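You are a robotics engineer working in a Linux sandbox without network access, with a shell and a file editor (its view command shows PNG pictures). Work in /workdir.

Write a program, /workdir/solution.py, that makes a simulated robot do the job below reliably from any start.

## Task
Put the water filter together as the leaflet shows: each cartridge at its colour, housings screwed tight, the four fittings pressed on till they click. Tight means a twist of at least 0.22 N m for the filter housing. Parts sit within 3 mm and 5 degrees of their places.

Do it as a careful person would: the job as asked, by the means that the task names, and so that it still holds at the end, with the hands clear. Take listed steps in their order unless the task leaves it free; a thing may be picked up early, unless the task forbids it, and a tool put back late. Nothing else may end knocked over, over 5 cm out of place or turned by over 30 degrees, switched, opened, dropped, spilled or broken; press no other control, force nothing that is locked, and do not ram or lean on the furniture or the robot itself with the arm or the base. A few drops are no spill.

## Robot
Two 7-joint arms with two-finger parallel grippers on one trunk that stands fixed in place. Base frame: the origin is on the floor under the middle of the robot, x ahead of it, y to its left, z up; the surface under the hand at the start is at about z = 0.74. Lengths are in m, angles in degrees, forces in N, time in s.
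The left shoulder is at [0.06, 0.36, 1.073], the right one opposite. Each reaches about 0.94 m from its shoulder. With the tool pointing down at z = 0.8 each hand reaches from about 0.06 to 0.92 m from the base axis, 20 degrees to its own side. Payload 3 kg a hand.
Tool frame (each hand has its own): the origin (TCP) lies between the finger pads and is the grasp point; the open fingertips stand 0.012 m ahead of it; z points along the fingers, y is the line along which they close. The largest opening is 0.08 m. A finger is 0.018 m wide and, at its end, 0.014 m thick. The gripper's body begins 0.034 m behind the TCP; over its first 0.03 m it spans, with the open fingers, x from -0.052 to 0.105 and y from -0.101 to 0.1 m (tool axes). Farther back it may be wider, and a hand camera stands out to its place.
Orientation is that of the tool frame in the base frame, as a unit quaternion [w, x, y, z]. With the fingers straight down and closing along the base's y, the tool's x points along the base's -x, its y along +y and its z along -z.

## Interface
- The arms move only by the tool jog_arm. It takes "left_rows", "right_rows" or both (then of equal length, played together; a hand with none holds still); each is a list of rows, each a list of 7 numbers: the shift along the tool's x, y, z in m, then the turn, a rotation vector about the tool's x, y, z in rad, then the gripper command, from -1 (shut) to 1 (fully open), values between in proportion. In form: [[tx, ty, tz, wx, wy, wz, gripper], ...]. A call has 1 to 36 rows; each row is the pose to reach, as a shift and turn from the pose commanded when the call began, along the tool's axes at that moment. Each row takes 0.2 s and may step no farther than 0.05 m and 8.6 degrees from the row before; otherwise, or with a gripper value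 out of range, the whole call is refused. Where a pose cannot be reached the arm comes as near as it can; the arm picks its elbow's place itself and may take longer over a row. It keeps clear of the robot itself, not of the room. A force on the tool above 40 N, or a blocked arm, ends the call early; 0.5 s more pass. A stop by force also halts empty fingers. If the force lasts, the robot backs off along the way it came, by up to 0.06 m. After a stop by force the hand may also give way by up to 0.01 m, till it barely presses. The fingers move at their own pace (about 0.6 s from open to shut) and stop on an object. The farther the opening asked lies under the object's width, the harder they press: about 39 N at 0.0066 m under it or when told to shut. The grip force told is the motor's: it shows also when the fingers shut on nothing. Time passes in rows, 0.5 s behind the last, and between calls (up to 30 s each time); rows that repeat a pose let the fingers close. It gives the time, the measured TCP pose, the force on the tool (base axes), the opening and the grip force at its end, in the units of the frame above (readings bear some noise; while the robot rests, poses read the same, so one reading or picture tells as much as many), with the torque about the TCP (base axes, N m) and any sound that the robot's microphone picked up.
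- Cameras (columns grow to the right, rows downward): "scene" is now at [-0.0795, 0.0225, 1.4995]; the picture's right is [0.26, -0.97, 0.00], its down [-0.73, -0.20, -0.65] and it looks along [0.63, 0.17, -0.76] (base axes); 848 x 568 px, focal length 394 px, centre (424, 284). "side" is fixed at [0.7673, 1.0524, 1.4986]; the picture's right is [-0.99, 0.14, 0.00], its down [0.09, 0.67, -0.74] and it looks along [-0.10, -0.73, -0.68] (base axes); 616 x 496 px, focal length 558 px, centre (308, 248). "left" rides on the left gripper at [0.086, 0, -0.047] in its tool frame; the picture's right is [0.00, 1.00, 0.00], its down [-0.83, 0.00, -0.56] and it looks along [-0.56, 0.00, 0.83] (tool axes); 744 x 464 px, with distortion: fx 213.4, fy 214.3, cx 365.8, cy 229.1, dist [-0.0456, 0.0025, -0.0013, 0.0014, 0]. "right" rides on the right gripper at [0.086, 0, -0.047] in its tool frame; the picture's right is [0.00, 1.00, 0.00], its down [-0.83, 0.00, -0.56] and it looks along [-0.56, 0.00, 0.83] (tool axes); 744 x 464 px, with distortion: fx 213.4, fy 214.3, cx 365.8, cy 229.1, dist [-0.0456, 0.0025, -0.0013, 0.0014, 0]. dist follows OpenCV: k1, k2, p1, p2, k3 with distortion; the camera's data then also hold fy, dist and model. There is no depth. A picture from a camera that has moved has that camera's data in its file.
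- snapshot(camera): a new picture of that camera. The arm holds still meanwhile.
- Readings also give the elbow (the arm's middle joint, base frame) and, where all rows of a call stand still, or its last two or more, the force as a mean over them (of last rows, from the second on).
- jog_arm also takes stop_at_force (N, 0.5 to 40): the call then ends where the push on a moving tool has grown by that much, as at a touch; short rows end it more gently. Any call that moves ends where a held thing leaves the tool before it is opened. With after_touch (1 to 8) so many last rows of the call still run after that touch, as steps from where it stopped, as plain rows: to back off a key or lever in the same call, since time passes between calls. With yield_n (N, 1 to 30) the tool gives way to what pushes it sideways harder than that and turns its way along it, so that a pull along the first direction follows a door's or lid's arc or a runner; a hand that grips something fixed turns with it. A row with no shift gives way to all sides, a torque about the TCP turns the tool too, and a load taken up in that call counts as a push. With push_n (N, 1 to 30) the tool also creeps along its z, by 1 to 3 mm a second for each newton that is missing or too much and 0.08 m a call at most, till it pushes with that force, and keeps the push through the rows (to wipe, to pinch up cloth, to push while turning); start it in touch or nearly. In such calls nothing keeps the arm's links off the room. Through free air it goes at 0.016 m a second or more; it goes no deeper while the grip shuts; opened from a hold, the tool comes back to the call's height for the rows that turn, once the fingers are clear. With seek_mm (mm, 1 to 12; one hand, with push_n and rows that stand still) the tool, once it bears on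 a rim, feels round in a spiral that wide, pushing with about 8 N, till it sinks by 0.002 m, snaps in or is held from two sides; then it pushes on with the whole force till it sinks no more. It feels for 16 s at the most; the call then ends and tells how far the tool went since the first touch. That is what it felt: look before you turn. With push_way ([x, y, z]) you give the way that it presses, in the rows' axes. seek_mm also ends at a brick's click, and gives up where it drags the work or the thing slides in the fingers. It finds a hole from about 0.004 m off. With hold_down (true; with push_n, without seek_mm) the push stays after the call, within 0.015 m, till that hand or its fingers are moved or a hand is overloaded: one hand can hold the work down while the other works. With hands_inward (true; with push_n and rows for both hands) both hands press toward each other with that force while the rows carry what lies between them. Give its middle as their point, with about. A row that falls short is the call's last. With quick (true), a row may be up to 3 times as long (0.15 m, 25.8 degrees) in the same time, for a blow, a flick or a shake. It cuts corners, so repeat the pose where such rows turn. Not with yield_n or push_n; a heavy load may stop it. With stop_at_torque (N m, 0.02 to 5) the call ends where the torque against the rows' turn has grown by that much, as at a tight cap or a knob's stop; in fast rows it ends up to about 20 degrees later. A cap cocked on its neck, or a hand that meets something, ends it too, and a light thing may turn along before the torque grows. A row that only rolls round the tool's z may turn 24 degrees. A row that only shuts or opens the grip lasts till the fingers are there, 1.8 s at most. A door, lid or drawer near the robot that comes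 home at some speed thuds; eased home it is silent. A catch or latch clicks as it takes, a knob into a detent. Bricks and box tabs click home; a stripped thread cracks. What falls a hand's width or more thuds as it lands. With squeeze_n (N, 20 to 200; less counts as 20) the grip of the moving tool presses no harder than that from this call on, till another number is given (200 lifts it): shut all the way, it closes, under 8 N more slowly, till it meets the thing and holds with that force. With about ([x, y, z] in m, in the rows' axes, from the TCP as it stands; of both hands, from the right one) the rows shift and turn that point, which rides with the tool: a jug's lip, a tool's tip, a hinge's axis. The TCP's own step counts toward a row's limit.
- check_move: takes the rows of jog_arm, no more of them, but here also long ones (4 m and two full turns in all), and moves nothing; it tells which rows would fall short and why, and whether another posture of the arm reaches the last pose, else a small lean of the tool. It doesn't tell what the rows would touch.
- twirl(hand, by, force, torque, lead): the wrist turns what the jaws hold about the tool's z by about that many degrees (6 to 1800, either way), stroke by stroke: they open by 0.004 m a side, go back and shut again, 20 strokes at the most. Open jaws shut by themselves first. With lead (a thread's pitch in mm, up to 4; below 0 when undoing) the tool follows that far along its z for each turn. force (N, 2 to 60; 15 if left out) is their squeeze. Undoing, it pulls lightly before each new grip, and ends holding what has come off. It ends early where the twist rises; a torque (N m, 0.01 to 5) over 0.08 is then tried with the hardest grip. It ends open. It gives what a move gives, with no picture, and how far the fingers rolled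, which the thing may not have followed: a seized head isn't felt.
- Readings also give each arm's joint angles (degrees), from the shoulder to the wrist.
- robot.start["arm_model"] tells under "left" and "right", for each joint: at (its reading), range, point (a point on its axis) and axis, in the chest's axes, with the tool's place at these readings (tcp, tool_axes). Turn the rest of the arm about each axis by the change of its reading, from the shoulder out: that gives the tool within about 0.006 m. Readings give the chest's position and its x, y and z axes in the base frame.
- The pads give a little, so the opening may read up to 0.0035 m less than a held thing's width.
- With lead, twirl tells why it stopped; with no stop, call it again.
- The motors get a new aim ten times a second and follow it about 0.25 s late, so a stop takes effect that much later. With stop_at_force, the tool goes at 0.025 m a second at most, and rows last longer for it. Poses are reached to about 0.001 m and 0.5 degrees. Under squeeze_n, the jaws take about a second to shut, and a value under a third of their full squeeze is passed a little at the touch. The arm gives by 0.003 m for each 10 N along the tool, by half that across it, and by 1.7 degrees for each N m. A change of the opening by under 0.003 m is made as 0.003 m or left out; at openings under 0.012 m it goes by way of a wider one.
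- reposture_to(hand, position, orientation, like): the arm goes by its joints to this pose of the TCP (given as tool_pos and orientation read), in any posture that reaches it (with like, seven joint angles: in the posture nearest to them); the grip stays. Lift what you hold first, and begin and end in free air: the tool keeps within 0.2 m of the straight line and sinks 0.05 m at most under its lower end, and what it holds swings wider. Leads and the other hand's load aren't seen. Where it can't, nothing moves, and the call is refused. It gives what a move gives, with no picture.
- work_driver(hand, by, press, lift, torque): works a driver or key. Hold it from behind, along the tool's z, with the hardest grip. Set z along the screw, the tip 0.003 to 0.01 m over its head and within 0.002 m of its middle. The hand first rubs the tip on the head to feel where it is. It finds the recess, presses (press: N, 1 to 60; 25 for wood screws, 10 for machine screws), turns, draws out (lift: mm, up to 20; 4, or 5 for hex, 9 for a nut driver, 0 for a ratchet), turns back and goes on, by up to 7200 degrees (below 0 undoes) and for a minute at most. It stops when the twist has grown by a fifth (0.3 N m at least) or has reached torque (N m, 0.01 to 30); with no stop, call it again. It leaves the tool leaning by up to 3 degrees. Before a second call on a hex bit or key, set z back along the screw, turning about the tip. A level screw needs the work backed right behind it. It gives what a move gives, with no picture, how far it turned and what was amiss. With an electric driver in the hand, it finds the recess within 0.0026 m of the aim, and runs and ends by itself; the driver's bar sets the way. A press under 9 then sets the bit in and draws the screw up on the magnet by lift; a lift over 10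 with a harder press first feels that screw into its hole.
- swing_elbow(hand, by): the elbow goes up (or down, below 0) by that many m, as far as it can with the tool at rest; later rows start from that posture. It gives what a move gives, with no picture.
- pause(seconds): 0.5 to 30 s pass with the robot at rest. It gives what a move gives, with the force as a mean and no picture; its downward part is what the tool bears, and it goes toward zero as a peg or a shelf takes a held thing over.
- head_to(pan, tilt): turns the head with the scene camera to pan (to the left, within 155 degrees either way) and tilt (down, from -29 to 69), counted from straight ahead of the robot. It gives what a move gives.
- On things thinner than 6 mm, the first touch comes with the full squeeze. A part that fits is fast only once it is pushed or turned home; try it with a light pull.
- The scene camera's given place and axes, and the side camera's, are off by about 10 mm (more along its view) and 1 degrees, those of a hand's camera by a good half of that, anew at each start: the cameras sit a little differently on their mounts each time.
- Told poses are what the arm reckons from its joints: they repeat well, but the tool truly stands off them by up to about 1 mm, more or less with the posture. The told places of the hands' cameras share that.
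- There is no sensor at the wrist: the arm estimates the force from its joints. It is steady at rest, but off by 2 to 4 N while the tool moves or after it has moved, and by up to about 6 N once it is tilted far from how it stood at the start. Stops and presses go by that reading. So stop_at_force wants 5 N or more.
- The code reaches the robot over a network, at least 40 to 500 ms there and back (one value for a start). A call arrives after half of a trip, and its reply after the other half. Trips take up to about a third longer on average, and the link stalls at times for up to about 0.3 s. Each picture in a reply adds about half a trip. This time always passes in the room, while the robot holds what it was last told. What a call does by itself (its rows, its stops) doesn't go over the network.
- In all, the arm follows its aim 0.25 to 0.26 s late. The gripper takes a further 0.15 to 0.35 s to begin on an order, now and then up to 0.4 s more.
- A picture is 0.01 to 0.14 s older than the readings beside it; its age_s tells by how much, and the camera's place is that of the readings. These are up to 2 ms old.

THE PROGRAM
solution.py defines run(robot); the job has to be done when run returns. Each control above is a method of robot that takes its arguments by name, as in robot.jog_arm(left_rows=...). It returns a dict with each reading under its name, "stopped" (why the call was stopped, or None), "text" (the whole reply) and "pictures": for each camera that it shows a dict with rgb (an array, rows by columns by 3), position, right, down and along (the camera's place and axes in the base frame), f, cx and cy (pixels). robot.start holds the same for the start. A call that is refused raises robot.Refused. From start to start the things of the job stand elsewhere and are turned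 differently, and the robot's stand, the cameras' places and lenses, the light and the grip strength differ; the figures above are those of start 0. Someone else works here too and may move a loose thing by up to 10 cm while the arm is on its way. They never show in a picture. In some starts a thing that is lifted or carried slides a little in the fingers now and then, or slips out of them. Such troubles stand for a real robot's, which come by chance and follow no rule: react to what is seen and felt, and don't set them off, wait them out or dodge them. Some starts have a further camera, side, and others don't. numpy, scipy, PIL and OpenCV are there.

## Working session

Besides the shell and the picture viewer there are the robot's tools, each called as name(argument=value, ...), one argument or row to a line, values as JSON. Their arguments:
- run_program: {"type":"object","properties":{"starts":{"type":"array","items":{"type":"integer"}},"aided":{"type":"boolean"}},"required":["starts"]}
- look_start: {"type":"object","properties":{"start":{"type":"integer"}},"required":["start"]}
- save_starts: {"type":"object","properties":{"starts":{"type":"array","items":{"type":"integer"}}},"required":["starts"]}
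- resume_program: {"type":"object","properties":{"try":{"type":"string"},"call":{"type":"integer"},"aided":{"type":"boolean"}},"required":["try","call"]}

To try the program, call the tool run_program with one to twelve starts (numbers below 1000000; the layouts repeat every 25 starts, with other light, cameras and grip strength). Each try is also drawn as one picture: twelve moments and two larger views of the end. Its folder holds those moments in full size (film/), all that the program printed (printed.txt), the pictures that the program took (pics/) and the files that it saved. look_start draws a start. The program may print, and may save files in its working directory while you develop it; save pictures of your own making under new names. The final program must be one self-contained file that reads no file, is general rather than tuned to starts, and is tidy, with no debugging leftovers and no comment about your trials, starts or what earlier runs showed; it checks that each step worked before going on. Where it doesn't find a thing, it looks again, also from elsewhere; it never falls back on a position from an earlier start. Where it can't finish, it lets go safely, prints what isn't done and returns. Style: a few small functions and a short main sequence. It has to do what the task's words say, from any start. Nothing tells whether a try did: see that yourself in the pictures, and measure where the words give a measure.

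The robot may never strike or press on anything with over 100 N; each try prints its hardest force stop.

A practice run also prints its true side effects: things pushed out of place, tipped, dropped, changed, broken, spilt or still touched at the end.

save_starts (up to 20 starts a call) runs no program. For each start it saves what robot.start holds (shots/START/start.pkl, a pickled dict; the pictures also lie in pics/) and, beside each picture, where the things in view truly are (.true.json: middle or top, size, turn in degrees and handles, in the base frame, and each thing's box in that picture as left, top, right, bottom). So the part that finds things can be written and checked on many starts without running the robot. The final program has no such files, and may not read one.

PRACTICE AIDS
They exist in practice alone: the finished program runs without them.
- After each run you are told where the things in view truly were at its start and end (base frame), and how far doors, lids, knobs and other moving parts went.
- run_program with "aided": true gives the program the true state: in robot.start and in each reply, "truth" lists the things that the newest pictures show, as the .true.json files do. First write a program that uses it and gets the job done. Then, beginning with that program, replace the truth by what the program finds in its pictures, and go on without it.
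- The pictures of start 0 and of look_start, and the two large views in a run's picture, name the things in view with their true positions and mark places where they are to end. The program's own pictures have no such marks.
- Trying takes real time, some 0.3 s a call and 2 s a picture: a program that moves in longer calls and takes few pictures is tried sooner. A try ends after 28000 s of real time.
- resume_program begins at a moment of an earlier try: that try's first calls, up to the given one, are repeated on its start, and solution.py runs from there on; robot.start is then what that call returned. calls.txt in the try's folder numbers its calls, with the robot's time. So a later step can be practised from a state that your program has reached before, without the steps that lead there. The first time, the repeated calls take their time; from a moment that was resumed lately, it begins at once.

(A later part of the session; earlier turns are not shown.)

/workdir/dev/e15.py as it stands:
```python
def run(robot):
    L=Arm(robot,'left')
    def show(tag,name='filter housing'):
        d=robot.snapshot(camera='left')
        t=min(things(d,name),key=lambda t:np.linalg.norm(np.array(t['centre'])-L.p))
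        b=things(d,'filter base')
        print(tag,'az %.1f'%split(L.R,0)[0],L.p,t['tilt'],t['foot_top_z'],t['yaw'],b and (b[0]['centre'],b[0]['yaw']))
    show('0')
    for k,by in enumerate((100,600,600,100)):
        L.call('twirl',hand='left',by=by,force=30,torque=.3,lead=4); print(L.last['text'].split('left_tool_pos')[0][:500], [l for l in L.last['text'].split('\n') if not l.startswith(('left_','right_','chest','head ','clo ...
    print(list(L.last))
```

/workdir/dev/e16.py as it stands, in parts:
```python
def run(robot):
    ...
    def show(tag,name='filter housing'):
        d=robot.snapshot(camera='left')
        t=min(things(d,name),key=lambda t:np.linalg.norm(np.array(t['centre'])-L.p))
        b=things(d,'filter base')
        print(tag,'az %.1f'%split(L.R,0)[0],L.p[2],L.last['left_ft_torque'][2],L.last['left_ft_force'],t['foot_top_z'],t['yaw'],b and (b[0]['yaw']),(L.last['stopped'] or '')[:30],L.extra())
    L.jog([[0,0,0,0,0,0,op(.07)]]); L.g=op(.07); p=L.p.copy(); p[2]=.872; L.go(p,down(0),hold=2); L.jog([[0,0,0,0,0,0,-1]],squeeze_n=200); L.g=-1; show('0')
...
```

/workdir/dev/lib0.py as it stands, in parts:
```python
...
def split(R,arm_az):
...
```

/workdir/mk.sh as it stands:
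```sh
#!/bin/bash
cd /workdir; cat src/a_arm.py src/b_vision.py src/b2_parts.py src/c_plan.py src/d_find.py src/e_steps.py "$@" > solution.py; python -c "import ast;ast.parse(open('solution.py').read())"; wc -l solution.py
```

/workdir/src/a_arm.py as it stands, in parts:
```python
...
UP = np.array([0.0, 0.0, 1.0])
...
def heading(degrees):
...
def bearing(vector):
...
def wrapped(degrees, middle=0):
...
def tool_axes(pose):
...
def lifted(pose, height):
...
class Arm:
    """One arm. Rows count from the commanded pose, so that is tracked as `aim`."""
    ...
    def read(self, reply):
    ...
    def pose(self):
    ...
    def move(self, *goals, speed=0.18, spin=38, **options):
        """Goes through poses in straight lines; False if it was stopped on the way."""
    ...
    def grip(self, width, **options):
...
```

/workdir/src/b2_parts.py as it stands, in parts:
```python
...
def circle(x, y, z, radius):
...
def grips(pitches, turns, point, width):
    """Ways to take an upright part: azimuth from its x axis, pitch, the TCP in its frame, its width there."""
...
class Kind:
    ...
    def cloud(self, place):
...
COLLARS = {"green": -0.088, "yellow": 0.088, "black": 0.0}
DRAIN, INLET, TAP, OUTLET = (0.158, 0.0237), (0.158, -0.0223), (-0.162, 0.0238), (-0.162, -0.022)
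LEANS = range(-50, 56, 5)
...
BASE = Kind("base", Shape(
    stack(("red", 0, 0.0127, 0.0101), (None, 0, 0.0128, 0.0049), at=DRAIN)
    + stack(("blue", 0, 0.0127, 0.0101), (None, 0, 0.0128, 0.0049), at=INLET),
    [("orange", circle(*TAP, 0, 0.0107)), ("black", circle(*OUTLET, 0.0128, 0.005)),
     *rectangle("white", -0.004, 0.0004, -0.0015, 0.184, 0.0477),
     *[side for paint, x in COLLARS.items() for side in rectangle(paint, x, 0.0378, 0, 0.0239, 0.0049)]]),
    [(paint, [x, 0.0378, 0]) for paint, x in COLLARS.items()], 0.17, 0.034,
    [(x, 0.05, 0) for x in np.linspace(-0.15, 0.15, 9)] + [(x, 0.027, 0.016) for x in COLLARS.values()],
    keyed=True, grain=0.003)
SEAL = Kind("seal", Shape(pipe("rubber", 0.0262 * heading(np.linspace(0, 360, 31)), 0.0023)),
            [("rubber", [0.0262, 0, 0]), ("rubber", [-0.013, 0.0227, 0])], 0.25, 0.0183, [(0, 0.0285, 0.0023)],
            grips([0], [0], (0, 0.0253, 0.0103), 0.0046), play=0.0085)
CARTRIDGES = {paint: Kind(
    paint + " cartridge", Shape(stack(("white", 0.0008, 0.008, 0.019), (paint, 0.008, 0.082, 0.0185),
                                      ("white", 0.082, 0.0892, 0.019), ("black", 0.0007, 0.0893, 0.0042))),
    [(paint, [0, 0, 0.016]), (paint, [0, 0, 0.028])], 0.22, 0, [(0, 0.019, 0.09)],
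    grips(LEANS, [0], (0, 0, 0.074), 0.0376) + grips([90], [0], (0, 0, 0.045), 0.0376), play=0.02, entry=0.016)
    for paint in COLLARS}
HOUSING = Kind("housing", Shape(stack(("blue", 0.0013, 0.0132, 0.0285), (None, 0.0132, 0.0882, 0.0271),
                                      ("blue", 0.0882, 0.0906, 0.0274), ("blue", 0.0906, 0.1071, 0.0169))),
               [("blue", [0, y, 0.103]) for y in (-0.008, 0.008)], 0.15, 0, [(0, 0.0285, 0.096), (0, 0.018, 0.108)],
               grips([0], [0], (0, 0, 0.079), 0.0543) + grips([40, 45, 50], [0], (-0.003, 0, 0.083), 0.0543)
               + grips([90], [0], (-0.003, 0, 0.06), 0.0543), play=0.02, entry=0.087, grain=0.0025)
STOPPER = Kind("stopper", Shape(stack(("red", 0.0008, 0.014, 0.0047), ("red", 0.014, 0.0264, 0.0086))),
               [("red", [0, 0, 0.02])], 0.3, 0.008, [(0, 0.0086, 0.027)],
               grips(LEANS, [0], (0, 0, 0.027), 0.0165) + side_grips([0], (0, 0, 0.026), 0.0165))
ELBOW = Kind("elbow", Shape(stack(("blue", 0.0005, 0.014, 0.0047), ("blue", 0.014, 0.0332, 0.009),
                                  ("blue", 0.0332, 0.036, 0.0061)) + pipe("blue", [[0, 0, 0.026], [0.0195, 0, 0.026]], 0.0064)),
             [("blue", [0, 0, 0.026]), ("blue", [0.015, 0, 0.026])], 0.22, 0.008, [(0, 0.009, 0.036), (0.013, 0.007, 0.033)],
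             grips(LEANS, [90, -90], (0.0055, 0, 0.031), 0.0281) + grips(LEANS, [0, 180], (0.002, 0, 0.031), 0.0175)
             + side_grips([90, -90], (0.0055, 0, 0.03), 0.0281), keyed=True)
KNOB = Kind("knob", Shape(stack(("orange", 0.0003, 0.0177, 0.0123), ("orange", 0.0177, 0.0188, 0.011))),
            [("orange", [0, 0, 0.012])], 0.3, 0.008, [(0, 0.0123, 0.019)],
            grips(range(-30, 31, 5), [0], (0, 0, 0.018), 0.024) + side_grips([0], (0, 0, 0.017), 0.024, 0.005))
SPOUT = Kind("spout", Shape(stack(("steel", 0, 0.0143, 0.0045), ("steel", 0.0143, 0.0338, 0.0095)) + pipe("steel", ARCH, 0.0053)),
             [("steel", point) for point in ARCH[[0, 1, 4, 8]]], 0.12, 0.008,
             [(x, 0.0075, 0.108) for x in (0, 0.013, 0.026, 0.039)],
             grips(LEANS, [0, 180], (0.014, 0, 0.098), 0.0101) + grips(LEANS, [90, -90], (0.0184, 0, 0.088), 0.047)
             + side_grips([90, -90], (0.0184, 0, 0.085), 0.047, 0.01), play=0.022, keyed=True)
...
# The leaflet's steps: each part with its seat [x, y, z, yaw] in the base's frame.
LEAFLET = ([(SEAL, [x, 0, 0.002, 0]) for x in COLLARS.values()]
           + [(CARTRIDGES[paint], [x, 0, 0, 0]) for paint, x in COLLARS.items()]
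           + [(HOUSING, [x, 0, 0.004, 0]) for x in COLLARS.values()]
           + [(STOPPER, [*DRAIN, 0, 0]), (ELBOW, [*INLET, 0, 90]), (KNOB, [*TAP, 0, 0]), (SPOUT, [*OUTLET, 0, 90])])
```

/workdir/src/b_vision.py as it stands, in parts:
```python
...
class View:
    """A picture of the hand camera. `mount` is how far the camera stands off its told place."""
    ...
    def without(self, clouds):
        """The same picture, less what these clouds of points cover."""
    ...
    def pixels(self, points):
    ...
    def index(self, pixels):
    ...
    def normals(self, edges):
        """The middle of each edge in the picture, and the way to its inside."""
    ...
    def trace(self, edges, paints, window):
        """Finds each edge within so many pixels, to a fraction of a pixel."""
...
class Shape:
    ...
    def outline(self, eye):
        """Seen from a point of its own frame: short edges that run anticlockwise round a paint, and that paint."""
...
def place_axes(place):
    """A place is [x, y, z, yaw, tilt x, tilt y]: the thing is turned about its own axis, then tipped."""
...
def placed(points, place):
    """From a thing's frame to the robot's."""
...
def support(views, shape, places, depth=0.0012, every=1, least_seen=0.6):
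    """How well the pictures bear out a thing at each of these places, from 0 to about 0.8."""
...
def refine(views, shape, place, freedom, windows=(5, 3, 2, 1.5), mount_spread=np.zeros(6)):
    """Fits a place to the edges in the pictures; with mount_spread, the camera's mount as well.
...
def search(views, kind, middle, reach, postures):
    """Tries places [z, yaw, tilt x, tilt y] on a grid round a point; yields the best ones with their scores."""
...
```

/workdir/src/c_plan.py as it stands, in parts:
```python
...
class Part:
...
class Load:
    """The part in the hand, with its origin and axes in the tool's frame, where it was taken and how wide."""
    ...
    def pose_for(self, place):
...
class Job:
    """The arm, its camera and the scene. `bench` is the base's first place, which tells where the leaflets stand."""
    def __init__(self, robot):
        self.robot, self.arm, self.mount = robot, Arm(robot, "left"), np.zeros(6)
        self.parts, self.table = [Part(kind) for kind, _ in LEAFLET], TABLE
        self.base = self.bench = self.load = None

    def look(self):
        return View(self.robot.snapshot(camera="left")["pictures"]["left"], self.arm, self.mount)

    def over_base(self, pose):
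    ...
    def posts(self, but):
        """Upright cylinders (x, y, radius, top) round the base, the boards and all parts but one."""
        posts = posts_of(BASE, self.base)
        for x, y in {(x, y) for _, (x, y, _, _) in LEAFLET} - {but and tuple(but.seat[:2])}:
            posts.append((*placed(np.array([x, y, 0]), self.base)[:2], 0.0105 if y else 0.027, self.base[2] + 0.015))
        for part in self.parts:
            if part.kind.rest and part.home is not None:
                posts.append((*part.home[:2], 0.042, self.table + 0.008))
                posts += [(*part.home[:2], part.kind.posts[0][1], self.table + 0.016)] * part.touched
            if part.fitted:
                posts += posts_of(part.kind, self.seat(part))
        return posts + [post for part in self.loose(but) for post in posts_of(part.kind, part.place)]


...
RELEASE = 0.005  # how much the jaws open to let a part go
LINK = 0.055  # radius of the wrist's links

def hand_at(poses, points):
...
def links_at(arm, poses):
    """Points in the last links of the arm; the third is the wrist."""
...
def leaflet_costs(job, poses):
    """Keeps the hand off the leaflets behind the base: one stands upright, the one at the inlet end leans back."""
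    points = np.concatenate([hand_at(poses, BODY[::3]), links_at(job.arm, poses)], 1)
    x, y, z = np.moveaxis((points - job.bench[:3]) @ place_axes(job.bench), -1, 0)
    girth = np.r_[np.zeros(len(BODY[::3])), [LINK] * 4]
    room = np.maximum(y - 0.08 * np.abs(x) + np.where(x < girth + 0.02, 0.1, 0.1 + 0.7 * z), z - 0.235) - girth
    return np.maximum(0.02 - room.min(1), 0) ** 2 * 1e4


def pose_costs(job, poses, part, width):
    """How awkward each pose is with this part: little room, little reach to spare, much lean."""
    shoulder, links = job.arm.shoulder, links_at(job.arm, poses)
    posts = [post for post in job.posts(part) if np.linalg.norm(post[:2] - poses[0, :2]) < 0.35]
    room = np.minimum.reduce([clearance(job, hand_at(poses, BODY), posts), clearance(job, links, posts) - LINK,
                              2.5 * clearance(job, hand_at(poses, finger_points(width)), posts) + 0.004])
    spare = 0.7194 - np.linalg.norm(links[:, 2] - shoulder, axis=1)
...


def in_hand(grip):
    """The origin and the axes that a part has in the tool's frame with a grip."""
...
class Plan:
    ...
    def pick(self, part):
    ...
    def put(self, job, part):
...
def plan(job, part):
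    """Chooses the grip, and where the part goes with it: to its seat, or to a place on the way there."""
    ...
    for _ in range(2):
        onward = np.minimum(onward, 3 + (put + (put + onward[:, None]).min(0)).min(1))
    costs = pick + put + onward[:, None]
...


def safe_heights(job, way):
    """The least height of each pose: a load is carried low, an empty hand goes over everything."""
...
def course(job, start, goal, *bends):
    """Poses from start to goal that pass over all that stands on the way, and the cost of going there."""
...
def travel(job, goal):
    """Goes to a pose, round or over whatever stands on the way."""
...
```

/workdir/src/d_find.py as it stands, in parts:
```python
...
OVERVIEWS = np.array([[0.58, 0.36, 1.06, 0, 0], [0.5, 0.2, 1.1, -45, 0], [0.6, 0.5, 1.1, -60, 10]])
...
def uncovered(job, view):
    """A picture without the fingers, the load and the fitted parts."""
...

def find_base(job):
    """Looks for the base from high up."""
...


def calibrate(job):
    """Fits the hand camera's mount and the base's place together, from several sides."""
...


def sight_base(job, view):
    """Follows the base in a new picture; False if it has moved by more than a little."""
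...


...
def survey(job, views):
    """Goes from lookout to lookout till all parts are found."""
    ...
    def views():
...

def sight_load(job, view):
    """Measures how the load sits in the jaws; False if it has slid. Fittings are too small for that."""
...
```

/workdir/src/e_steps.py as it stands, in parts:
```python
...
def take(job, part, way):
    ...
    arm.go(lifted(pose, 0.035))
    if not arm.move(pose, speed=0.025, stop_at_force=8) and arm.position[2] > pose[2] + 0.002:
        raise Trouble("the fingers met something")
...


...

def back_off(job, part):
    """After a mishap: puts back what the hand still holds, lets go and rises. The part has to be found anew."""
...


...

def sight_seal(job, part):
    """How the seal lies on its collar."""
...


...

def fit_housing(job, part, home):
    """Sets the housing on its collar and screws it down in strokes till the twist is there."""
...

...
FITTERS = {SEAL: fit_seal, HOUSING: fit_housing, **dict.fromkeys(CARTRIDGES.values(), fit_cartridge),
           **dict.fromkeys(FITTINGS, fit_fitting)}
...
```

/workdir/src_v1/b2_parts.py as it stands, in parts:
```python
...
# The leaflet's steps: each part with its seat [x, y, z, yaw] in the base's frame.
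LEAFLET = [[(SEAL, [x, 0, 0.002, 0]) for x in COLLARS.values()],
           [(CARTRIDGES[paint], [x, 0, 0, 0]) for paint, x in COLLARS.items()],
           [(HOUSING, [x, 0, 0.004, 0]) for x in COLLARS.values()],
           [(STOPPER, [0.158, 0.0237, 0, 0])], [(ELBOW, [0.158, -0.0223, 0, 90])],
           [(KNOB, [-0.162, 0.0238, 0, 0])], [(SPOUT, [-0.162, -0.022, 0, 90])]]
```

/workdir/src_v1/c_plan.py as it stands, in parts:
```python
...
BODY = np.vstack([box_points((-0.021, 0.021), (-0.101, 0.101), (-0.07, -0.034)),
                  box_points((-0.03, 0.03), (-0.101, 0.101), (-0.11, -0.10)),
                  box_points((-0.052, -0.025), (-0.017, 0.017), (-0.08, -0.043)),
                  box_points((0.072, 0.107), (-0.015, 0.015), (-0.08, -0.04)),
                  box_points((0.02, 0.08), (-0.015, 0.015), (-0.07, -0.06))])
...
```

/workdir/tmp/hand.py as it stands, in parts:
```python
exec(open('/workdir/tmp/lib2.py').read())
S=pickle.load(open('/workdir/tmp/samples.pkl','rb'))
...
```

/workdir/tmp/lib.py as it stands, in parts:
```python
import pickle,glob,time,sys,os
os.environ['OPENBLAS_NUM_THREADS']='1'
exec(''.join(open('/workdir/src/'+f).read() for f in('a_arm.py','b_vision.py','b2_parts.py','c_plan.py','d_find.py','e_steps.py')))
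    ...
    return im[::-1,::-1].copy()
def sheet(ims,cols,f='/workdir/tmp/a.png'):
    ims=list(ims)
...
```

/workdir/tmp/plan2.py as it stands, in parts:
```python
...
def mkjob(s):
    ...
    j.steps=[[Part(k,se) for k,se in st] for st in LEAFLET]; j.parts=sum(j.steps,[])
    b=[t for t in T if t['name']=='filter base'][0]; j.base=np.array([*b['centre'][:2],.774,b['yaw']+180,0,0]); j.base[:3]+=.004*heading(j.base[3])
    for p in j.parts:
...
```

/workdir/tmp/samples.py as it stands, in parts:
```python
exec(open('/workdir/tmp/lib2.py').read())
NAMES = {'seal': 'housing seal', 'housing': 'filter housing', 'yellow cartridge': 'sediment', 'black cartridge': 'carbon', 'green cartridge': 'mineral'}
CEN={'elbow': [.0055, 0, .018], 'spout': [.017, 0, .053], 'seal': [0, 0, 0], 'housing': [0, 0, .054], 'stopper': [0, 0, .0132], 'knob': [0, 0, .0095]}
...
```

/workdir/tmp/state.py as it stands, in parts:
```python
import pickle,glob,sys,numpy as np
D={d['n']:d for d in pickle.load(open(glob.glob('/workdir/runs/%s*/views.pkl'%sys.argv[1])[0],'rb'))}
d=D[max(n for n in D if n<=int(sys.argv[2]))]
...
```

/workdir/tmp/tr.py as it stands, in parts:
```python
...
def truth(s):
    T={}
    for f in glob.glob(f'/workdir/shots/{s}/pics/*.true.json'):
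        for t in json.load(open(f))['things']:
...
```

```bash
cd /workdir; cat > dev/log.py <<'E'

# ================= development logging (not part of the final program)
import pickle, functools, traceback, time
np.set_printoptions(precision=4, suppress=True, linewidth=200)
_L = open('log.txt', 'w'); _S = dict(n=0, snaps=[], truth=None, job=None, clock=0, seen={}, part=None)
def log(*a): print('%4d %4.0f' % (_S['n'], _S['clock']), *a, file=_L, flush=True)
def r3(x, k=3): return np.round(np.asarray(x, float), k).tolist()
def pl(p): return '[%.4f %.4f %.4f %.0f %.0f %.0f]' % tuple(p)
class _R:
    def __init__(s, r): s.r, s.start, s.Refused = r, r.start, r.Refused
    def __getattr__(s, k):
        def f(**kw):
            o = getattr(s.r, k)(**kw); _S['n'] += 1; _S['clock'] = o.get('clock', _S['clock']); _S['last'] = o
            h = [l for l in o.get('text', '').splitlines() if l.startswith('heard')]
            st = (o.get('stopped') or '').split('hand): ')[-1]
            if h or (st and not ('stop_at_force' in kw and 'changed' in st) and 'torque' not in st): log('  !!', {a: b for a, b in kw.items() if 'rows' not in a}, st[:40], h, r3(o.get('left_tool_pos', [])), o.get('left_ft_force'), o.get('left_gripper_width'))
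            return o
        return f
NAMES = {'seal': 'housing seal', 'housing': 'filter housing', 'yellow cartridge': 'sediment', 'black cartridge': 'carbon', 'green cartridge': 'mineral', 'base': 'filter base'}
CEN = {'elbow': [.0055, 0, .018], 'spout': [.0165, 0, .054], 'base': [-.004, 0, -.009], 'seal': [0, 0, 0], 'housing': [0, 0, .054], 'stopper': [0, 0, .0135], 'knob': [0, 0, .0095]}
def true_of(kind, p):
    T = [t for t in _S['truth'] or [] if NAMES.get(kind.name, kind.name) in t['name']]
    if not T: return ''
    c = placed(np.array(CEN.get(kind.name, [0, 0, .045])), p)
    t = min(T, key=lambda t: np.linalg.norm(t['centre'] - c))
    return 'err %s%s tilt %s' % (r3((c - t['centre']) * 1000, 1), ' yaw %.1f' % wrapped(p[3] - t['yaw'] - (180 if kind is BASE else 270)) if kind.keyed else '', t['tilt'])
_look = Job.look
def _look2(job):
    v = _look(job); o = _S['last']; _S['job'] = job; _S['truth'] = o.get('truth'); v.n = _S['n']; P = _S['part']
    _S['snaps'].append(dict(o['pictures']['left'], n=_S['n'], tool=(job.arm.position, job.arm.axes), w=job.arm.width, truth=o.get('truth'), mount=job.mount.copy(), base=job.base, bench=job.bench, part=P and P.kind.name,
                            place=P and P.place, load=job.load.place(job.arm) if job.load else None,
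                            parts=[dict(vars(p), kind=p.kind.name) for p in job.parts], held=job.load and dict(vars(job.load), part=job.parts.index(job.load.part))))
    for t in o.get('truth') or []:
        old = _S['seen'].setdefault(t['name'], [])
        if not any(np.linalg.norm(np.array(t['centre']) - c) < .004 for c in old):
            if len(old) >= (3 if 'housing' in t['name'] else 1) and not (P and P.touched and not P.lost and NAMES.get(P.kind.name, P.kind.name) in t['name']):
                log('MOVED', t['name'], t['centre'], t['yaw'], t['tilt'], 'from', min(old, key=lambda c: np.linalg.norm(np.array(t['centre']) - c)))
            old.append(t['centre'])
    return v
Job.look = _look2
def wrap(name, after=None, before=None):
    f = globals()[name]
    @functools.wraps(f)
    def g(*a, **k):
        if before: before(*a, **k)
        t = time.process_time(); r = f(*a, **k); _S['dt'] = time.process_time() - t
        if after: after(r, *a, **k)
        return r
    globals()[name] = g
    for k in FITTERS:
        if FITTERS[k] is f: FITTERS[k] = g
def _sup(views, kind, p, **k): return r3([support([v.without(v.fingers)], kind.shape, p, **k)[0] for v in views][-3:], 2)
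wrap('calibrate', lambda r, job: log('calibrated', job.mount, pl(job.base), true_of(BASE, job.base), _sup(r, BASE, job.base)))
wrap('sight', lambda r, part, views, guess, any_posture=False: log('  sight', part.kind.name, 'ok' if r else 'NO', pl(part.place if r else guess), _sup(views, part.kind, part.place if r else guess), true_of(part.kind, part.place if r else guess)))
wrap('sight_base', lambda r, job, v: log('  base', 'ok' if r else 'SHIFTED', r3(job.base[:4], 4), _sup([uncovered(job, v)], BASE, job.base, least_seen=.3), true_of(BASE, job.base)))
wrap('plan', lambda r, job, part: log('  plan', r3(r.grip), 'pick', r3(r.pick(part)[3:], 0), r.spot is not None and pl(r.spot), round(r.put_yaw), '%.0fs' % _S['dt']))
wrap('press', lambda r, arm, pose, force, *a: log('  press', force, 'left %.1f' % (r * 1000)))
wrap('take', lambda r, job, part, way: log('  taken', job.load.width, job.arm.width))
wrap('fit_housing', lambda r, *a: log('  turned', r))
wrap('sight_seal', lambda r, job, part: log('  ring', r3((r - job.seat(part))[:3] * 1000, 1), r3(r[4:], 0), true_of(SEAL, r)))
wrap('sight_load', lambda r, job, v: log('  load', 'ok' if r else 'SLID', _S['before'], job.arm.width, '' if r else pl(job.load.place(job.arm)) + true_of(job.load.part.kind, job.load.place(job.arm))),
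     lambda job, v: _S.update(before=(r3(support([v], job.load.part.kind.shape, job.load.place(job.arm), least_seen=.4), 2), true_of(job.load.part.kind, job.load.place(job.arm)))))
wrap('hunt', lambda r, job, part: log('  found', pl(part.place), '%.0fs' % _S['dt']), lambda job, part: log('HUNT', part.kind.name))
wrap('back_off', None, lambda job, part: log('TROUBLE', traceback.format_exc().splitlines()[-1][:70]))
wrap('find_base', None, lambda job: log('FIND BASE'))
wrap('install', None, lambda job, part: (_S.update(part=part), log('=====', part.kind.name, part.seat)))
_install = install
def install(job, part):
    if part.kind.name.split()[-1] in SKIP: return
    try: _install(job, part)
    except Trouble as t: log('GIVEN UP', t); print(part.kind.name, t)
SKIP = ()
_run = run
def restore(robot, d):
    job = Job(robot); job.mount[:] = d['mount']; job.base, job.bench = np.array(d['base']), np.array(d['bench']); K = {k.name: k for k, _ in LEAFLET}
    job.parts = [Part(**{k: K[x] if k == 'kind' else np.array(x) if k in ('place', 'home') and x is not None else x for k, x in p.items()}) for p in d['parts']]
    if d['held']: job.load = Load(**{k: job.parts[x] if k == 'part' else x if k == 'width' else np.array(x) for k, x in d['held'].items()})
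    job.arm.jaws = -1 if d['held'] else job.arm.width / .04 - 1
    return job
def run(robot):
    try: _run(_R(robot))
    except Exception: log(traceback.format_exc()); print(traceback.format_exc()[-200:])
    if _S['job']: print('fitted', sum(p.fitted for p in _S['job'].parts))
    pickle.dump(_S['snaps'], open('views.pkl', 'wb'))
E
cat > tmp/lib2.py <<'E'
import pickle,glob,time,sys,os,json
os.environ['OPENBLAS_NUM_THREADS']='1'
exec(''.join(open(f).read() for f in sorted(glob.glob('/workdir/src/*.py'),key=lambda f:f.replace('b2','bz'))))
np.set_printoptions(precision=4,suppress=True,linewidth=170)
KINDS={k.name:k for k,_ in LEAFLET}
class FA:
    def __init__(s,d): s.position,s.axes=d['tool']; s.width=d['w']; s.shoulder=np.array([.06,.36,1.073]); s.aim,s.aim_axes=s.position,s.axes
    unwound=Arm.unwound; pose=Arm.pose
def mk(d,m=None):
    v=View(d,FA(d),d['mount'].copy() if m is None else m); v.d=d; return v
def loadrun(r):
    f=glob.glob('/workdir/runs/%s*/views.pkl'%r)[0]; return {d['n']:d for d in pickle.load(open(f,'rb'))}
def mkjob(d):
    job=Job.__new__(Job); job.arm=FA(d); job.mount=d['mount']; job.base=d['base']; job.bench=d['bench']; job.table=.74
    job.parts=[Part(**dict(p,kind=KINDS[p['kind']])) for p in d['parts']]
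    job.load=d['held'] and Load(**dict(d['held'],part=job.parts[d['held']['part']])); return job
def draw(v,items,k=3,crop=None,size=130):
    im=cv2.resize((v.rgb*(.6+.4*v.free[...,None])).astype(np.uint8)[...,::-1],None,fx=k,fy=k,interpolation=cv2.INTER_CUBIC)
    for o,p in items:
        e,pt=o.outline((v.eye-p[:3])@place_axes(p)); e=placed(e,p); mid,inw=v.normals(e); f,ok=v.trace(e,pt,1.5)
        for q,n,g in zip(mid,inw,ok):
            P=lambda q:tuple(np.round((q+.5)*k-.5).astype(int).clip(-9999,9999).tolist())
            cv2.circle(im,P(q),1,(0,255,0) if g.any() else (255,0,255),-1)
    if crop is not None:
        c=(v.pixels(np.array(crop))*k).astype(int); s=int(size*k)//2; im=np.pad(im,((s,s),(s,s),(0,0))); c=np.clip(c,0,np.array(im.shape[1::-1])-2*s); im=im[c[1]:c[1]+2*s,c[0]:c[0]+2*s]
    return im[::-1,::-1].copy()
def sheet(ims,cols,f='/workdir/tmp/a.png'):
    ims=list(ims)
    while len(ims)%cols: ims.append(ims[0]*0)
    cv2.imwrite(f,np.vstack([np.hstack(ims[i:i+cols]) for i in range(0,len(ims),cols)]))
def layout(s):
    T={}
    for f in glob.glob(f'/workdir/shots/{s}/pics/*.true.json'):
        for t in json.load(open(f))['things']: T[(t['name'],tuple(t['centre']))]=t
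    T=list(T.values()); job=Job.__new__(Job); job.arm=FA(dict(tool=(np.array([.5,.4,1.]),tool_axes(np.zeros(5))),w=.08)); job.table=.74; job.load=None
    b=[t for t in T if t['name']=='filter base'][0]; job.base=job.bench=np.array([*(b['centre'][:2]+.004*heading(b['yaw']+180)[:2]),.774,b['yaw']+180,0,0])
    N={'seal':'housing seal','housing':'filter housing','yellow cartridge':'sediment','black cartridge':'carbon','green cartridge':'mineral'}
    job.parts=[]
    for k,_ in LEAFLET:
        t=[t for t in T if N.get(k.name,k.name) in t['name']][0]; T.remove(t); yaw=wrapped(t['yaw']+270) if k.keyed else 0
        p=np.array([*(t['centre'][:2]-{'elbow':.0055,'spout':.0165}.get(k.name,0)*heading(yaw)[:2]),.74+k.rest,yaw,0,0]); job.parts.append(Part(k,p,p))
    return job
E
cat > tmp/plan3.py <<'E'
exec(open('/workdir/tmp/lib2.py').read())
def setpose(job,pose): job.arm.position=job.arm.aim=pose[:3]; job.arm.axes=job.arm.aim_axes=tool_axes(pose)
def route(job,goal):
    start,goal=job.arm.pose,job.arm.unwound(goal)
    det=[start[:2] + 0.1 * heading(job.bench[3] + turn)[:2] for turn in range(0, 181, 30)]
    way,_=min([course(job,start,goal)]+[course(job,start,goal,b) for b in det],key=lambda p:p[1]); setpose(job,goal)
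    low=(way[:,None,:3]+(job.load.origin+job.load.part.kind.cloud(np.zeros(6))@job.load.axes.T)@tool_axes(way).swapaxes(1,2))[...,2].min(1)-.74
    return '%.2f/%.2f'%(low.mean(),low.max())
for s in map(int,sys.argv[1:]):
    job=layout(s); t0=time.time(); out=[]
    for kind,seat in LEAFLET:
        porch=job.over_base([seat[0],.1,0,0,0])
        part=min((p for p in job.parts if p.kind is kind and not p.seat),key=lambda p:np.linalg.norm(p.place[:2]-porch[:2])); part.seat=seat
        for _ in range(4):
            try: way=plan(job,part)
            except Trouble: out.append(kind.name+' NO ROOM'); break
            pk=way.pick(part); job.load=Load(part,*in_hand(way.grip),pk,way.grip[5]); part.touched=True; job.arm.width=way.grip[5]; pt=job.load.pose_for(way.put(job,part))
            c=[pose_costs(job,p[None],part,way.grip[5]+w)[0] for p,w in((pk,kind.play),(pt,RELEASE))]
            setpose(job,lifted(pk,.02)); r=''
            if way.spot is None and kind is not SEAL:
                porch=pt+[*(.1-seat[1])*heading(job.base[3]+90),0,0]; porch[2]=safe_heights(job,porch[None])[0]; r=route(job,porch)
            r+=' '+route(job,lifted(pt,kind.entry+.014))
            out.append('%s p%.0f az %.0f>%.0f c %.0f,%.0f %s%s'%(kind.name[:6],pk[4],wrapped(pk[3]-job.base[3]),wrapped(pt[3]-job.base[3]),*c,r,'' if way.spot is None else ' STAGE')); job.load=None
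            if way.spot is None: break
            part.place=way.put(job,part)
        part.fitted=True
        if kind is HOUSING and not seat[0]: job.base=job.base+[*.026*heading(bearing(job.arm.shoulder-job.base[:3])),0,0,0]
    print('==',s,'%.0fs'%(time.time()-t0),' | '.join(out[int(os.environ.get('F',0)):]),flush=True)
E
python tmp/plan3.py 0 4
```

```text
== 0 28s seal NO ROOM | seal NO ROOM | seal NO ROOM | green  p15 az -51>-101 c 4,1 0.05/0.07 0.06/0.07 | yellow p0 az -61>-91 c 0,0 0.02/0.02 0.06/0.07 | black  p30 az -1>-141 c 3,4 0.02/0.03 0.06/0.07 | housin p0 az -121>-101 c 0,0 0.03/0.03 0.12/0.14 | housin p40 az -91>-91 c 2,2 0.04/0.07 0.12/0.14 | housin p0 az -131>-141 c 0,0 0.03/0.05 0.12/0.14 | stoppe p25 az -51>-161 c 1,3 0.04/0.05 0.05/0.06 | elbow p15 az -5>-141 c 4,1  0.03/0.05 STAGE | elbow p20 az 39>180 c 1,8 0.04/0.05 0.06/0.08 | knob p-15 az -71>-151 c 3,4 0.04/0.12 0.10/0.11 | spout p-20 az 175>180 c 1,6 0.03/0.04 0.06/0.07
== 4 30s seal NO ROOM | seal NO ROOM | seal NO ROOM | green  p10 az -26>-106 c 5,0 0.03/0.03 0.06/0.07 | yellow p5 az -56>-96 c 0,0 0.03/0.05 0.06/0.07 | black cartridge NO ROOM | housin p0 az -116>-106 c 0,0 0.03/0.03 0.12/0.14 | housin p40 az -106>-96 c 2,2 0.03/0.05 0.12/0.14 | housin p0 az -106>-136 c 2,0 0.03/0.05 0.12/0.14 | stoppe p25 az -56>-156 c 1,3 0.04/0.05 0.05/0.06 | elbow p15 az -3>-136 c 3,1  0.03/0.05 STAGE | elbow p20 az 44>-180 c 1,7 0.03/0.05 0.06/0.08 | knob p0 az -76>-156 c 1,6 0.04/0.11 0.11/0.11 | spout p-15 az 177>-180 c 1,5 0.03/0.04 0.06/0.07
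```

```bash
cd /workdir; python - <<'E'
s=open('/workdir/src/b2_parts.py').read()
s=s.replace('''    [(x, 0.05, 0) for x in np.linspace(-0.15, 0.15, 9)] + [(x, 0.027, 0.016) for x in COLLARS.values()],
    keyed''','''    [(x, 0.05, 0) for x in np.linspace(-0.15, 0.15, 9)], keyed''')
s=s.replace('''    grips(LEANS, [0], (0, 0, 0.074), 0.0376) + grips([90], [0], (0, 0, 0.045), 0.0376), play=0.02, entry=0.016)
''','''    grips(range(-20, 21, 5), [0], (0, 0, 0.074), 0.0376) + grips(range(25, 51, 5), [0], (0, 0, 0.08), 0.0376)
    + grips([50], [0], (-0.005, 0, 0.083), 0.0376) + grips([90], [0], (0, 0, 0.045), 0.0376), play=0.02, entry=0.016)
''')
s=s.replace('''grips([40, 45, 50], [0], (-0.003, 0, 0.083), 0.0543)
               + grips([90], [0], (-0.003, 0, 0.06), 0.0543)''','''grips(range(10, 51, 5), [0], (0, 0, 0.083), 0.0543)
               + grips([90], [0], (-0.002, 0, 0.06), 0.0543)''')
open('/workdir/src/b2_parts.py','w').write(s)
E
(python tmp/plan3.py $(seq 0 12) > tmp/p1.txt &  python tmp/plan3.py $(seq 13 24) > tmp/p2.txt; wait); cat tmp/p1.txt tmp/p2.txt > tmp/p.txt; grep -c "NO ROOM" tmp/p.txt; head -1 tmp/p.txt; python - <<'E'
import re
for l in open('/workdir/tmp/p.txt'):
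    P=l.split('|'); print(l[:5],' |'.join(p.strip() for p in P if 'NO ROOM' in p or ('seal' not in p and max(map(float,re.search(r' c ([\w.]+),([\w.]+)',p).groups()))>=9) or ('STAGE' in p and 'elbow' not in p)), l.count('STAGE'))
E
```

```text
2
== 0 27s seal p0 az -111>-101 c 8,8  0.05/0.06 | seal p0 az -71>-91 c 8,8  0.05/0.06 | seal p0 az -111>-91 c 8,8  0.05/0.06 | green  p15 az -51>-101 c 4,1 0.05/0.07 0.05/0.06 | yellow p0 az -61>-91 c 0,0 0.02/0.02 0.05/0.06 | black  p25 az -51>-141 c 3,2 0.02/0.03 0.05/0.06 | housin p0 az -121>-101 c 0,0 0.03/0.04 0.12/0.14 | housin p35 az -101>-91 c 2,2 0.04/0.07 0.12/0.14 | housin p0 az -131>-141 c 0,0 0.03/0.05 0.12/0.14 | stoppe p25 az -51>-161 c 1,3 0.04/0.05 0.05/0.06 | elbow p15 az -5>-141 c 4,1  0.03/0.05 STAGE | elbow p20 az 39>180 c 1,8 0.04/0.05 0.06/0.08 | knob p-15 az -71>-151 c 3,4 0.05/0.12 0.10/0.11 | spout p-20 az 175>180 c 1,6 0.03/0.04 0.06/0.07
== 0   1
== 1   1
== 2   2
== 3  green  p40 az -53>-103 c 14,2 0.06/0.07 0.05/0.06 |housin p50 az -103>-113 c 4,2  0.03/0.10 STAGE 2
== 4  black  p50 az -36>-86 c 10,4 0.03/0.05 0.05/0.06 1
== 5   1
== 6   1
== 7  elbow p20 az 52>-180 c 1,9 0.03/0.04 0.06/0.08 1
== 8  green cartridge NO ROOM 2
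== 9   1
== 10  1
== 11  2
== 12  1
== 13  1
== 14 green  p45 az -13>-103 c 9,2 0.05/0.07 0.05/0.06 |black  p45 az -33>-33 c 11,6 0.03/0.06 0.06/0.06 1
== 15  1
== 16  1
== 17 green  p50 az -61>-101 c 12,2 0.03/0.04 0.05/0.06 1
== 18  1
== 19  1
== 20  1
== 21 green cartridge NO ROOM 1
== 22  1
== 23 elbow p20 az 48>-180 c 1,9 0.03/0.04 0.06/0.08 1
== 24 green  p50 az -43>-103 c 10,2 0.06/0.11 0.05/0.06 1
```

```bash
cd /workdir; python - <<'E'
s=open('/workdir/src/c_plan.py').read()
s=s.replace("np.minimum(onward, 3 + ","np.minimum(onward, 6 + ").replace("y - 0.08 * np.abs(x)","y - 0.06 * np.abs(x)").replace("LINK = 0.055","LINK = 0.05")
s=s.replace("[Part(kind) for kind, _ in LEAFLET]","[Part(kind) for kind, _ in sum(LEAFLET, [])]").replace("for _, (x, y, _, _) in LEAFLET}","for _, (x, y, _, _) in sum(LEAFLET, [])}")
open('/workdir/src/c_plan.py','w').write(s)
s=open('/workdir/src/b2_parts.py').read()
a=s.index('LEAFLET = (')
s=s[:a]+'''LEAFLET = [[(SEAL, [x, 0, 0.002, 0]) for x in COLLARS.values()],
           [(CARTRIDGES[paint], [x, 0, 0, 0]) for paint, x in COLLARS.items()],
           [(HOUSING, [x, 0, 0.004, 0]) for x in COLLARS.values()],
           [(STOPPER, [*DRAIN, 0, 0])], [(ELBOW, [*INLET, 0, 90])], [(KNOB, [*TAP, 0, 0])], [(SPOUT, [*OUTLET, 0, 90])]]
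'''
open('/workdir/src/b2_parts.py','w').write(s)
s=open('/workdir/src/e_steps.py').read()
a=s.index('def run(robot)')
s=s[:a]+'''def in_order(job):
    """The parts step by step, each with its seat; within a step, those in front go first."""
    for step in map(list, LEAFLET):
        while step:
            kinds, front = [kind for kind, _ in step], placed(np.array([-0.1, 0.3, 0]), job.base)
            part = min((part for part in job.parts if part.kind in kinds and not part.seat),
                       key=lambda part: np.linalg.norm(part.place[:3] - front))
            _, part.seat = step.pop(kinds.index(part.kind))
            yield part


def run(robot):
    other = Arm(robot, "right")
    other.move(lifted(other.pose, 0.08))
    other.move(np.array([0.35, -0.4, 1.15, 0, 0]))
    job = Job(robot)
    survey(job, calibrate(job))
    for part in in_order(job):
        install(job, part)
    travel(job, OVERVIEWS[0])
'''
open('/workdir/src/e_steps.py','w').write(s)
for f in ('tmp/lib2.py','dev/log.py'):
    s=open('/workdir/'+f).read().replace('_ in LEAFLET','_ in sum(LEAFLET,[])'); open('/workdir/'+f,'w').write(s)
s=open('/workdir/tmp/plan3.py').read()
a=s.index('    for kind,seat in LEAFLET'); b=s.index('        for _ in range(4)')
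s=s[:a]+'    for part in in_order(job):\n        kind,seat=part.kind,part.seat\n'+s[b:]
open('/workdir/tmp/plan3.py','w').write(s)
E
cat > tmp/pall.sh <<'F'
cd /workdir; (python tmp/plan3.py $(seq 0 12) > tmp/p1.txt &  python tmp/plan3.py $(seq 13 24) > tmp/p2.txt; wait); cat tmp/p1.txt tmp/p2.txt > tmp/p.txt; python - <<'E'
import re
for l in open('/workdir/tmp/p.txt'):
    P=l.split('|'); o=' |'.join(p.strip() for p in P if 'NO ROOM' in p or ('seal' not in p and max(map(float,re.search(r' c ([\w.]+),([\w.]+)',p).groups()))>=9) or ('STAGE' in p and 'elbow' not in p))
    if o or l.count('STAGE')!=1: print(l[:5],o,l.count('STAGE'))
E
F
bash tmp/pall.sh; grep -o "housin p[0-9]*" tmp/p.txt | sort | uniq -c | tr '\n' ' '
```

```text
== 3  housin p50 az -93>-113 c 2,2  0.03/0.10 STAGE 2
== 4  black  p50 az -36>-86 c 10,4 0.03/0.05 0.05/0.06 1
== 5  housin p50 az -101>-131 c 3,2  0.03/0.10 STAGE 2
== 7  housin p45 az -88>-88 c 2,11 0.05/0.07 0.12/0.14 |elbow p20 az 52>-180 c 1,9 0.03/0.04 0.06/0.08 1
== 8  elbow p-35 az -143>0 c 5,11 0.03/0.04 0.06/0.08 1
== 11 elbow p-35 az -149>0 c 2,10 0.05/0.08 0.06/0.08 1
== 14 black  p45 az -33>-33 c 11,6 0.03/0.06 0.06/0.06 |housin p50 az -93>-133 c 2,2  0.03/0.10 STAGE 2
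== 23 elbow p20 az 48>-180 c 1,9 0.03/0.04 0.06/0.08 1
     58 housin p0       5 housin p10       1 housin p15       3 housin p20       2 housin p25       4 housin p30       1 housin p40       1 housin p45       3 housin p50 
```

```bash
cd /workdir; cat > tmp/t3.py <<'E'
exec(open('/workdir/tmp/lib2.py').read())
# base sighting on the saved pictures of run 025, with masks
N={'seal':'housing seal','housing':'filter housing','yellow cartridge':'sediment','black cartridge':'carbon','green cartridge':'mineral'}
for r in sys.argv[1:]:
    D=loadrun(r); out=[]
    for n,d in D.items():
        if d['load'] is None or not d['truth']: continue
        b=[t for t in d['truth'] if t['name']=='filter base']
        if not b or np.linalg.norm(d['tool'][0][:2]-d['base'][:2])>.2: continue
        b=b[0]; tb=np.array([*(b['centre'][:2]+.004*heading(b['yaw']+180)[:2]),.774,b['yaw']+180,0,0]); v=mk(d); cl=v.fingers+[KINDS[d['part']].cloud(d['load'])]
        for k,s in sum(LEAFLET,[]):
            p=np.r_[placed(np.array(s[:3]),tb),tb[3]+s[3],0,0]
            if any(N.get(k.name,k.name) in t['name'] and np.linalg.norm(t['centre'][:2]-p[:2])<.02 and abs(t['centre'][2]-k.cloud(p)[:,2].mean())<.02 for t in d['truth']): cl.append(k.cloud(p))
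        v=v.without(cl); q=refine([v],BASE.shape,d['base'],np.array([.001,.001,0,.3,0,0]),(8,5,3,2,1.5,1.5))
        a,c=support([v],BASE.shape,q,least_seen=.3)[0],support([v],BASE.shape,q,least_seen=1)[0]/support([v],BASE.shape,q,least_seen=.01)[0]
        out.append('%s %.2f/%.2f %s'%(d['part'][:3],a,c,np.round((q-tb)[[0,1,3]]*[1e3,1e3,1],1).tolist()))
    print(r,' | '.join(out[1::2]))
E
python tmp/t3.py 025_start0 025_start4 | tr -d ,
```

```text
025_start0 sea 0.66/0.61 [0.0 -0.1 -0.1] | sea 0.60/0.69 [0.2 0.2 -0.1] | sea 0.51/0.97 [0.7 0.4 -0.0] | yel 0.61/0.99 [0.7 0.5 0.0] | gre 0.72/0.62 [0.5 0.1 0.1] | bla 0.64/0.86 [0.7 0.8 0.0] | bla 0.65/0.76 [0.7 1.0 0.0] | hou 0.66/0.78 [0.4 0.5 0.1] | hou 0.62/0.86 [0.1 0.8 0.0] | sto 0.46/0.59 [-0.5 0.1 0.1] | kno -0.02/0.79 [16.7 7.0 -3.1] | kno 0.41/0.31 [-0.1 0.3 0.4] | kno 0.39/0.43 [-0.2 0.2 0.4] | kno 0.59/0.77 [-0.2 0.5 0.3] | kno 0.40/0.31 [0.2 0.3 0.4] | kno 0.41/0.43 [-0.3 0.4 0.4] | kno 0.63/0.77 [-0.4 0.4 0.3] | spo 0.69/0.65 [-0.5 0.1 0.4]
025_start4 sea 0.62/0.64 [0.5 -0.2 -0.3] | sea 0.51/0.97 [0.4 0.2 -0.2] | sea 0.80/0.54 [0.6 0.4 -0.2] | yel 0.57/0.99 [0.8 -0.1 -0.2] | bla 0.44/0.52 [1.3 -0.7 -0.1] | hou 0.56/0.93 [0.5 -0.4 -0.3] | hou 0.60/0.96 [0.3 0.2 -0.3] | hou 0.68/0.35 [0.1 0.3 -0.2] | sto 0.43/0.83 [0.2 -0.3 -0.2] | kno 0.60/0.66 [-0.2 0.4 0.5]
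```

```bash
cd /workdir; python - <<'E'
s=open('/workdir/src/c_plan.py').read()
a=s.index('    points = np.concatenate([hand_at(poses, BODY[::3])'); b=s.index('def pose_costs')
s=s[:a]+'''    points = np.concatenate([poses[:, None, :3], hand_at(poses, BODY[::3]), links_at(job.arm, poses)], 1)
    x, y, z = np.moveaxis((points - job.bench[:3]) @ place_axes(job.bench), -1, 0)
    room = np.maximum(y + 0.1 - 0.06 * np.abs(x) + 0.7 * z * (x > 0.05), z - 0.235)
    room[:, -4:] -= LINK
    return np.maximum(np.minimum(room[:, 0] - 0.042, 0.02) - room.min(1), 0) ** 2 * 1e4


'''+s[b:]
open('/workdir/src/c_plan.py','w').write(s)
E
bash tmp/pall.sh; grep -o "housin p[0-9]*" tmp/p.txt | sort | uniq -c | tr '\n' ' '; ./mk.sh dev/log.py
```

```text
== 4  black  p50 az -36>-86 c 10,4 0.03/0.05 0.05/0.06 1
== 7  elbow p20 az 52>-180 c 1,9 0.03/0.04 0.06/0.08 1
== 8  elbow p-35 az -143>0 c 5,11 0.03/0.04 0.06/0.08 1
== 11 elbow p-35 az -149>0 c 2,10 0.05/0.08 0.06/0.08 1
== 14 black  p45 az -33>-33 c 11,6 0.03/0.06 0.06/0.06 1
== 23 elbow p20 az 48>-180 c 1,9 0.03/0.04 0.06/0.08 1
     57 housin p0      16 housin p10       1 housin p15       1 housin p30 1304 solution.py
```

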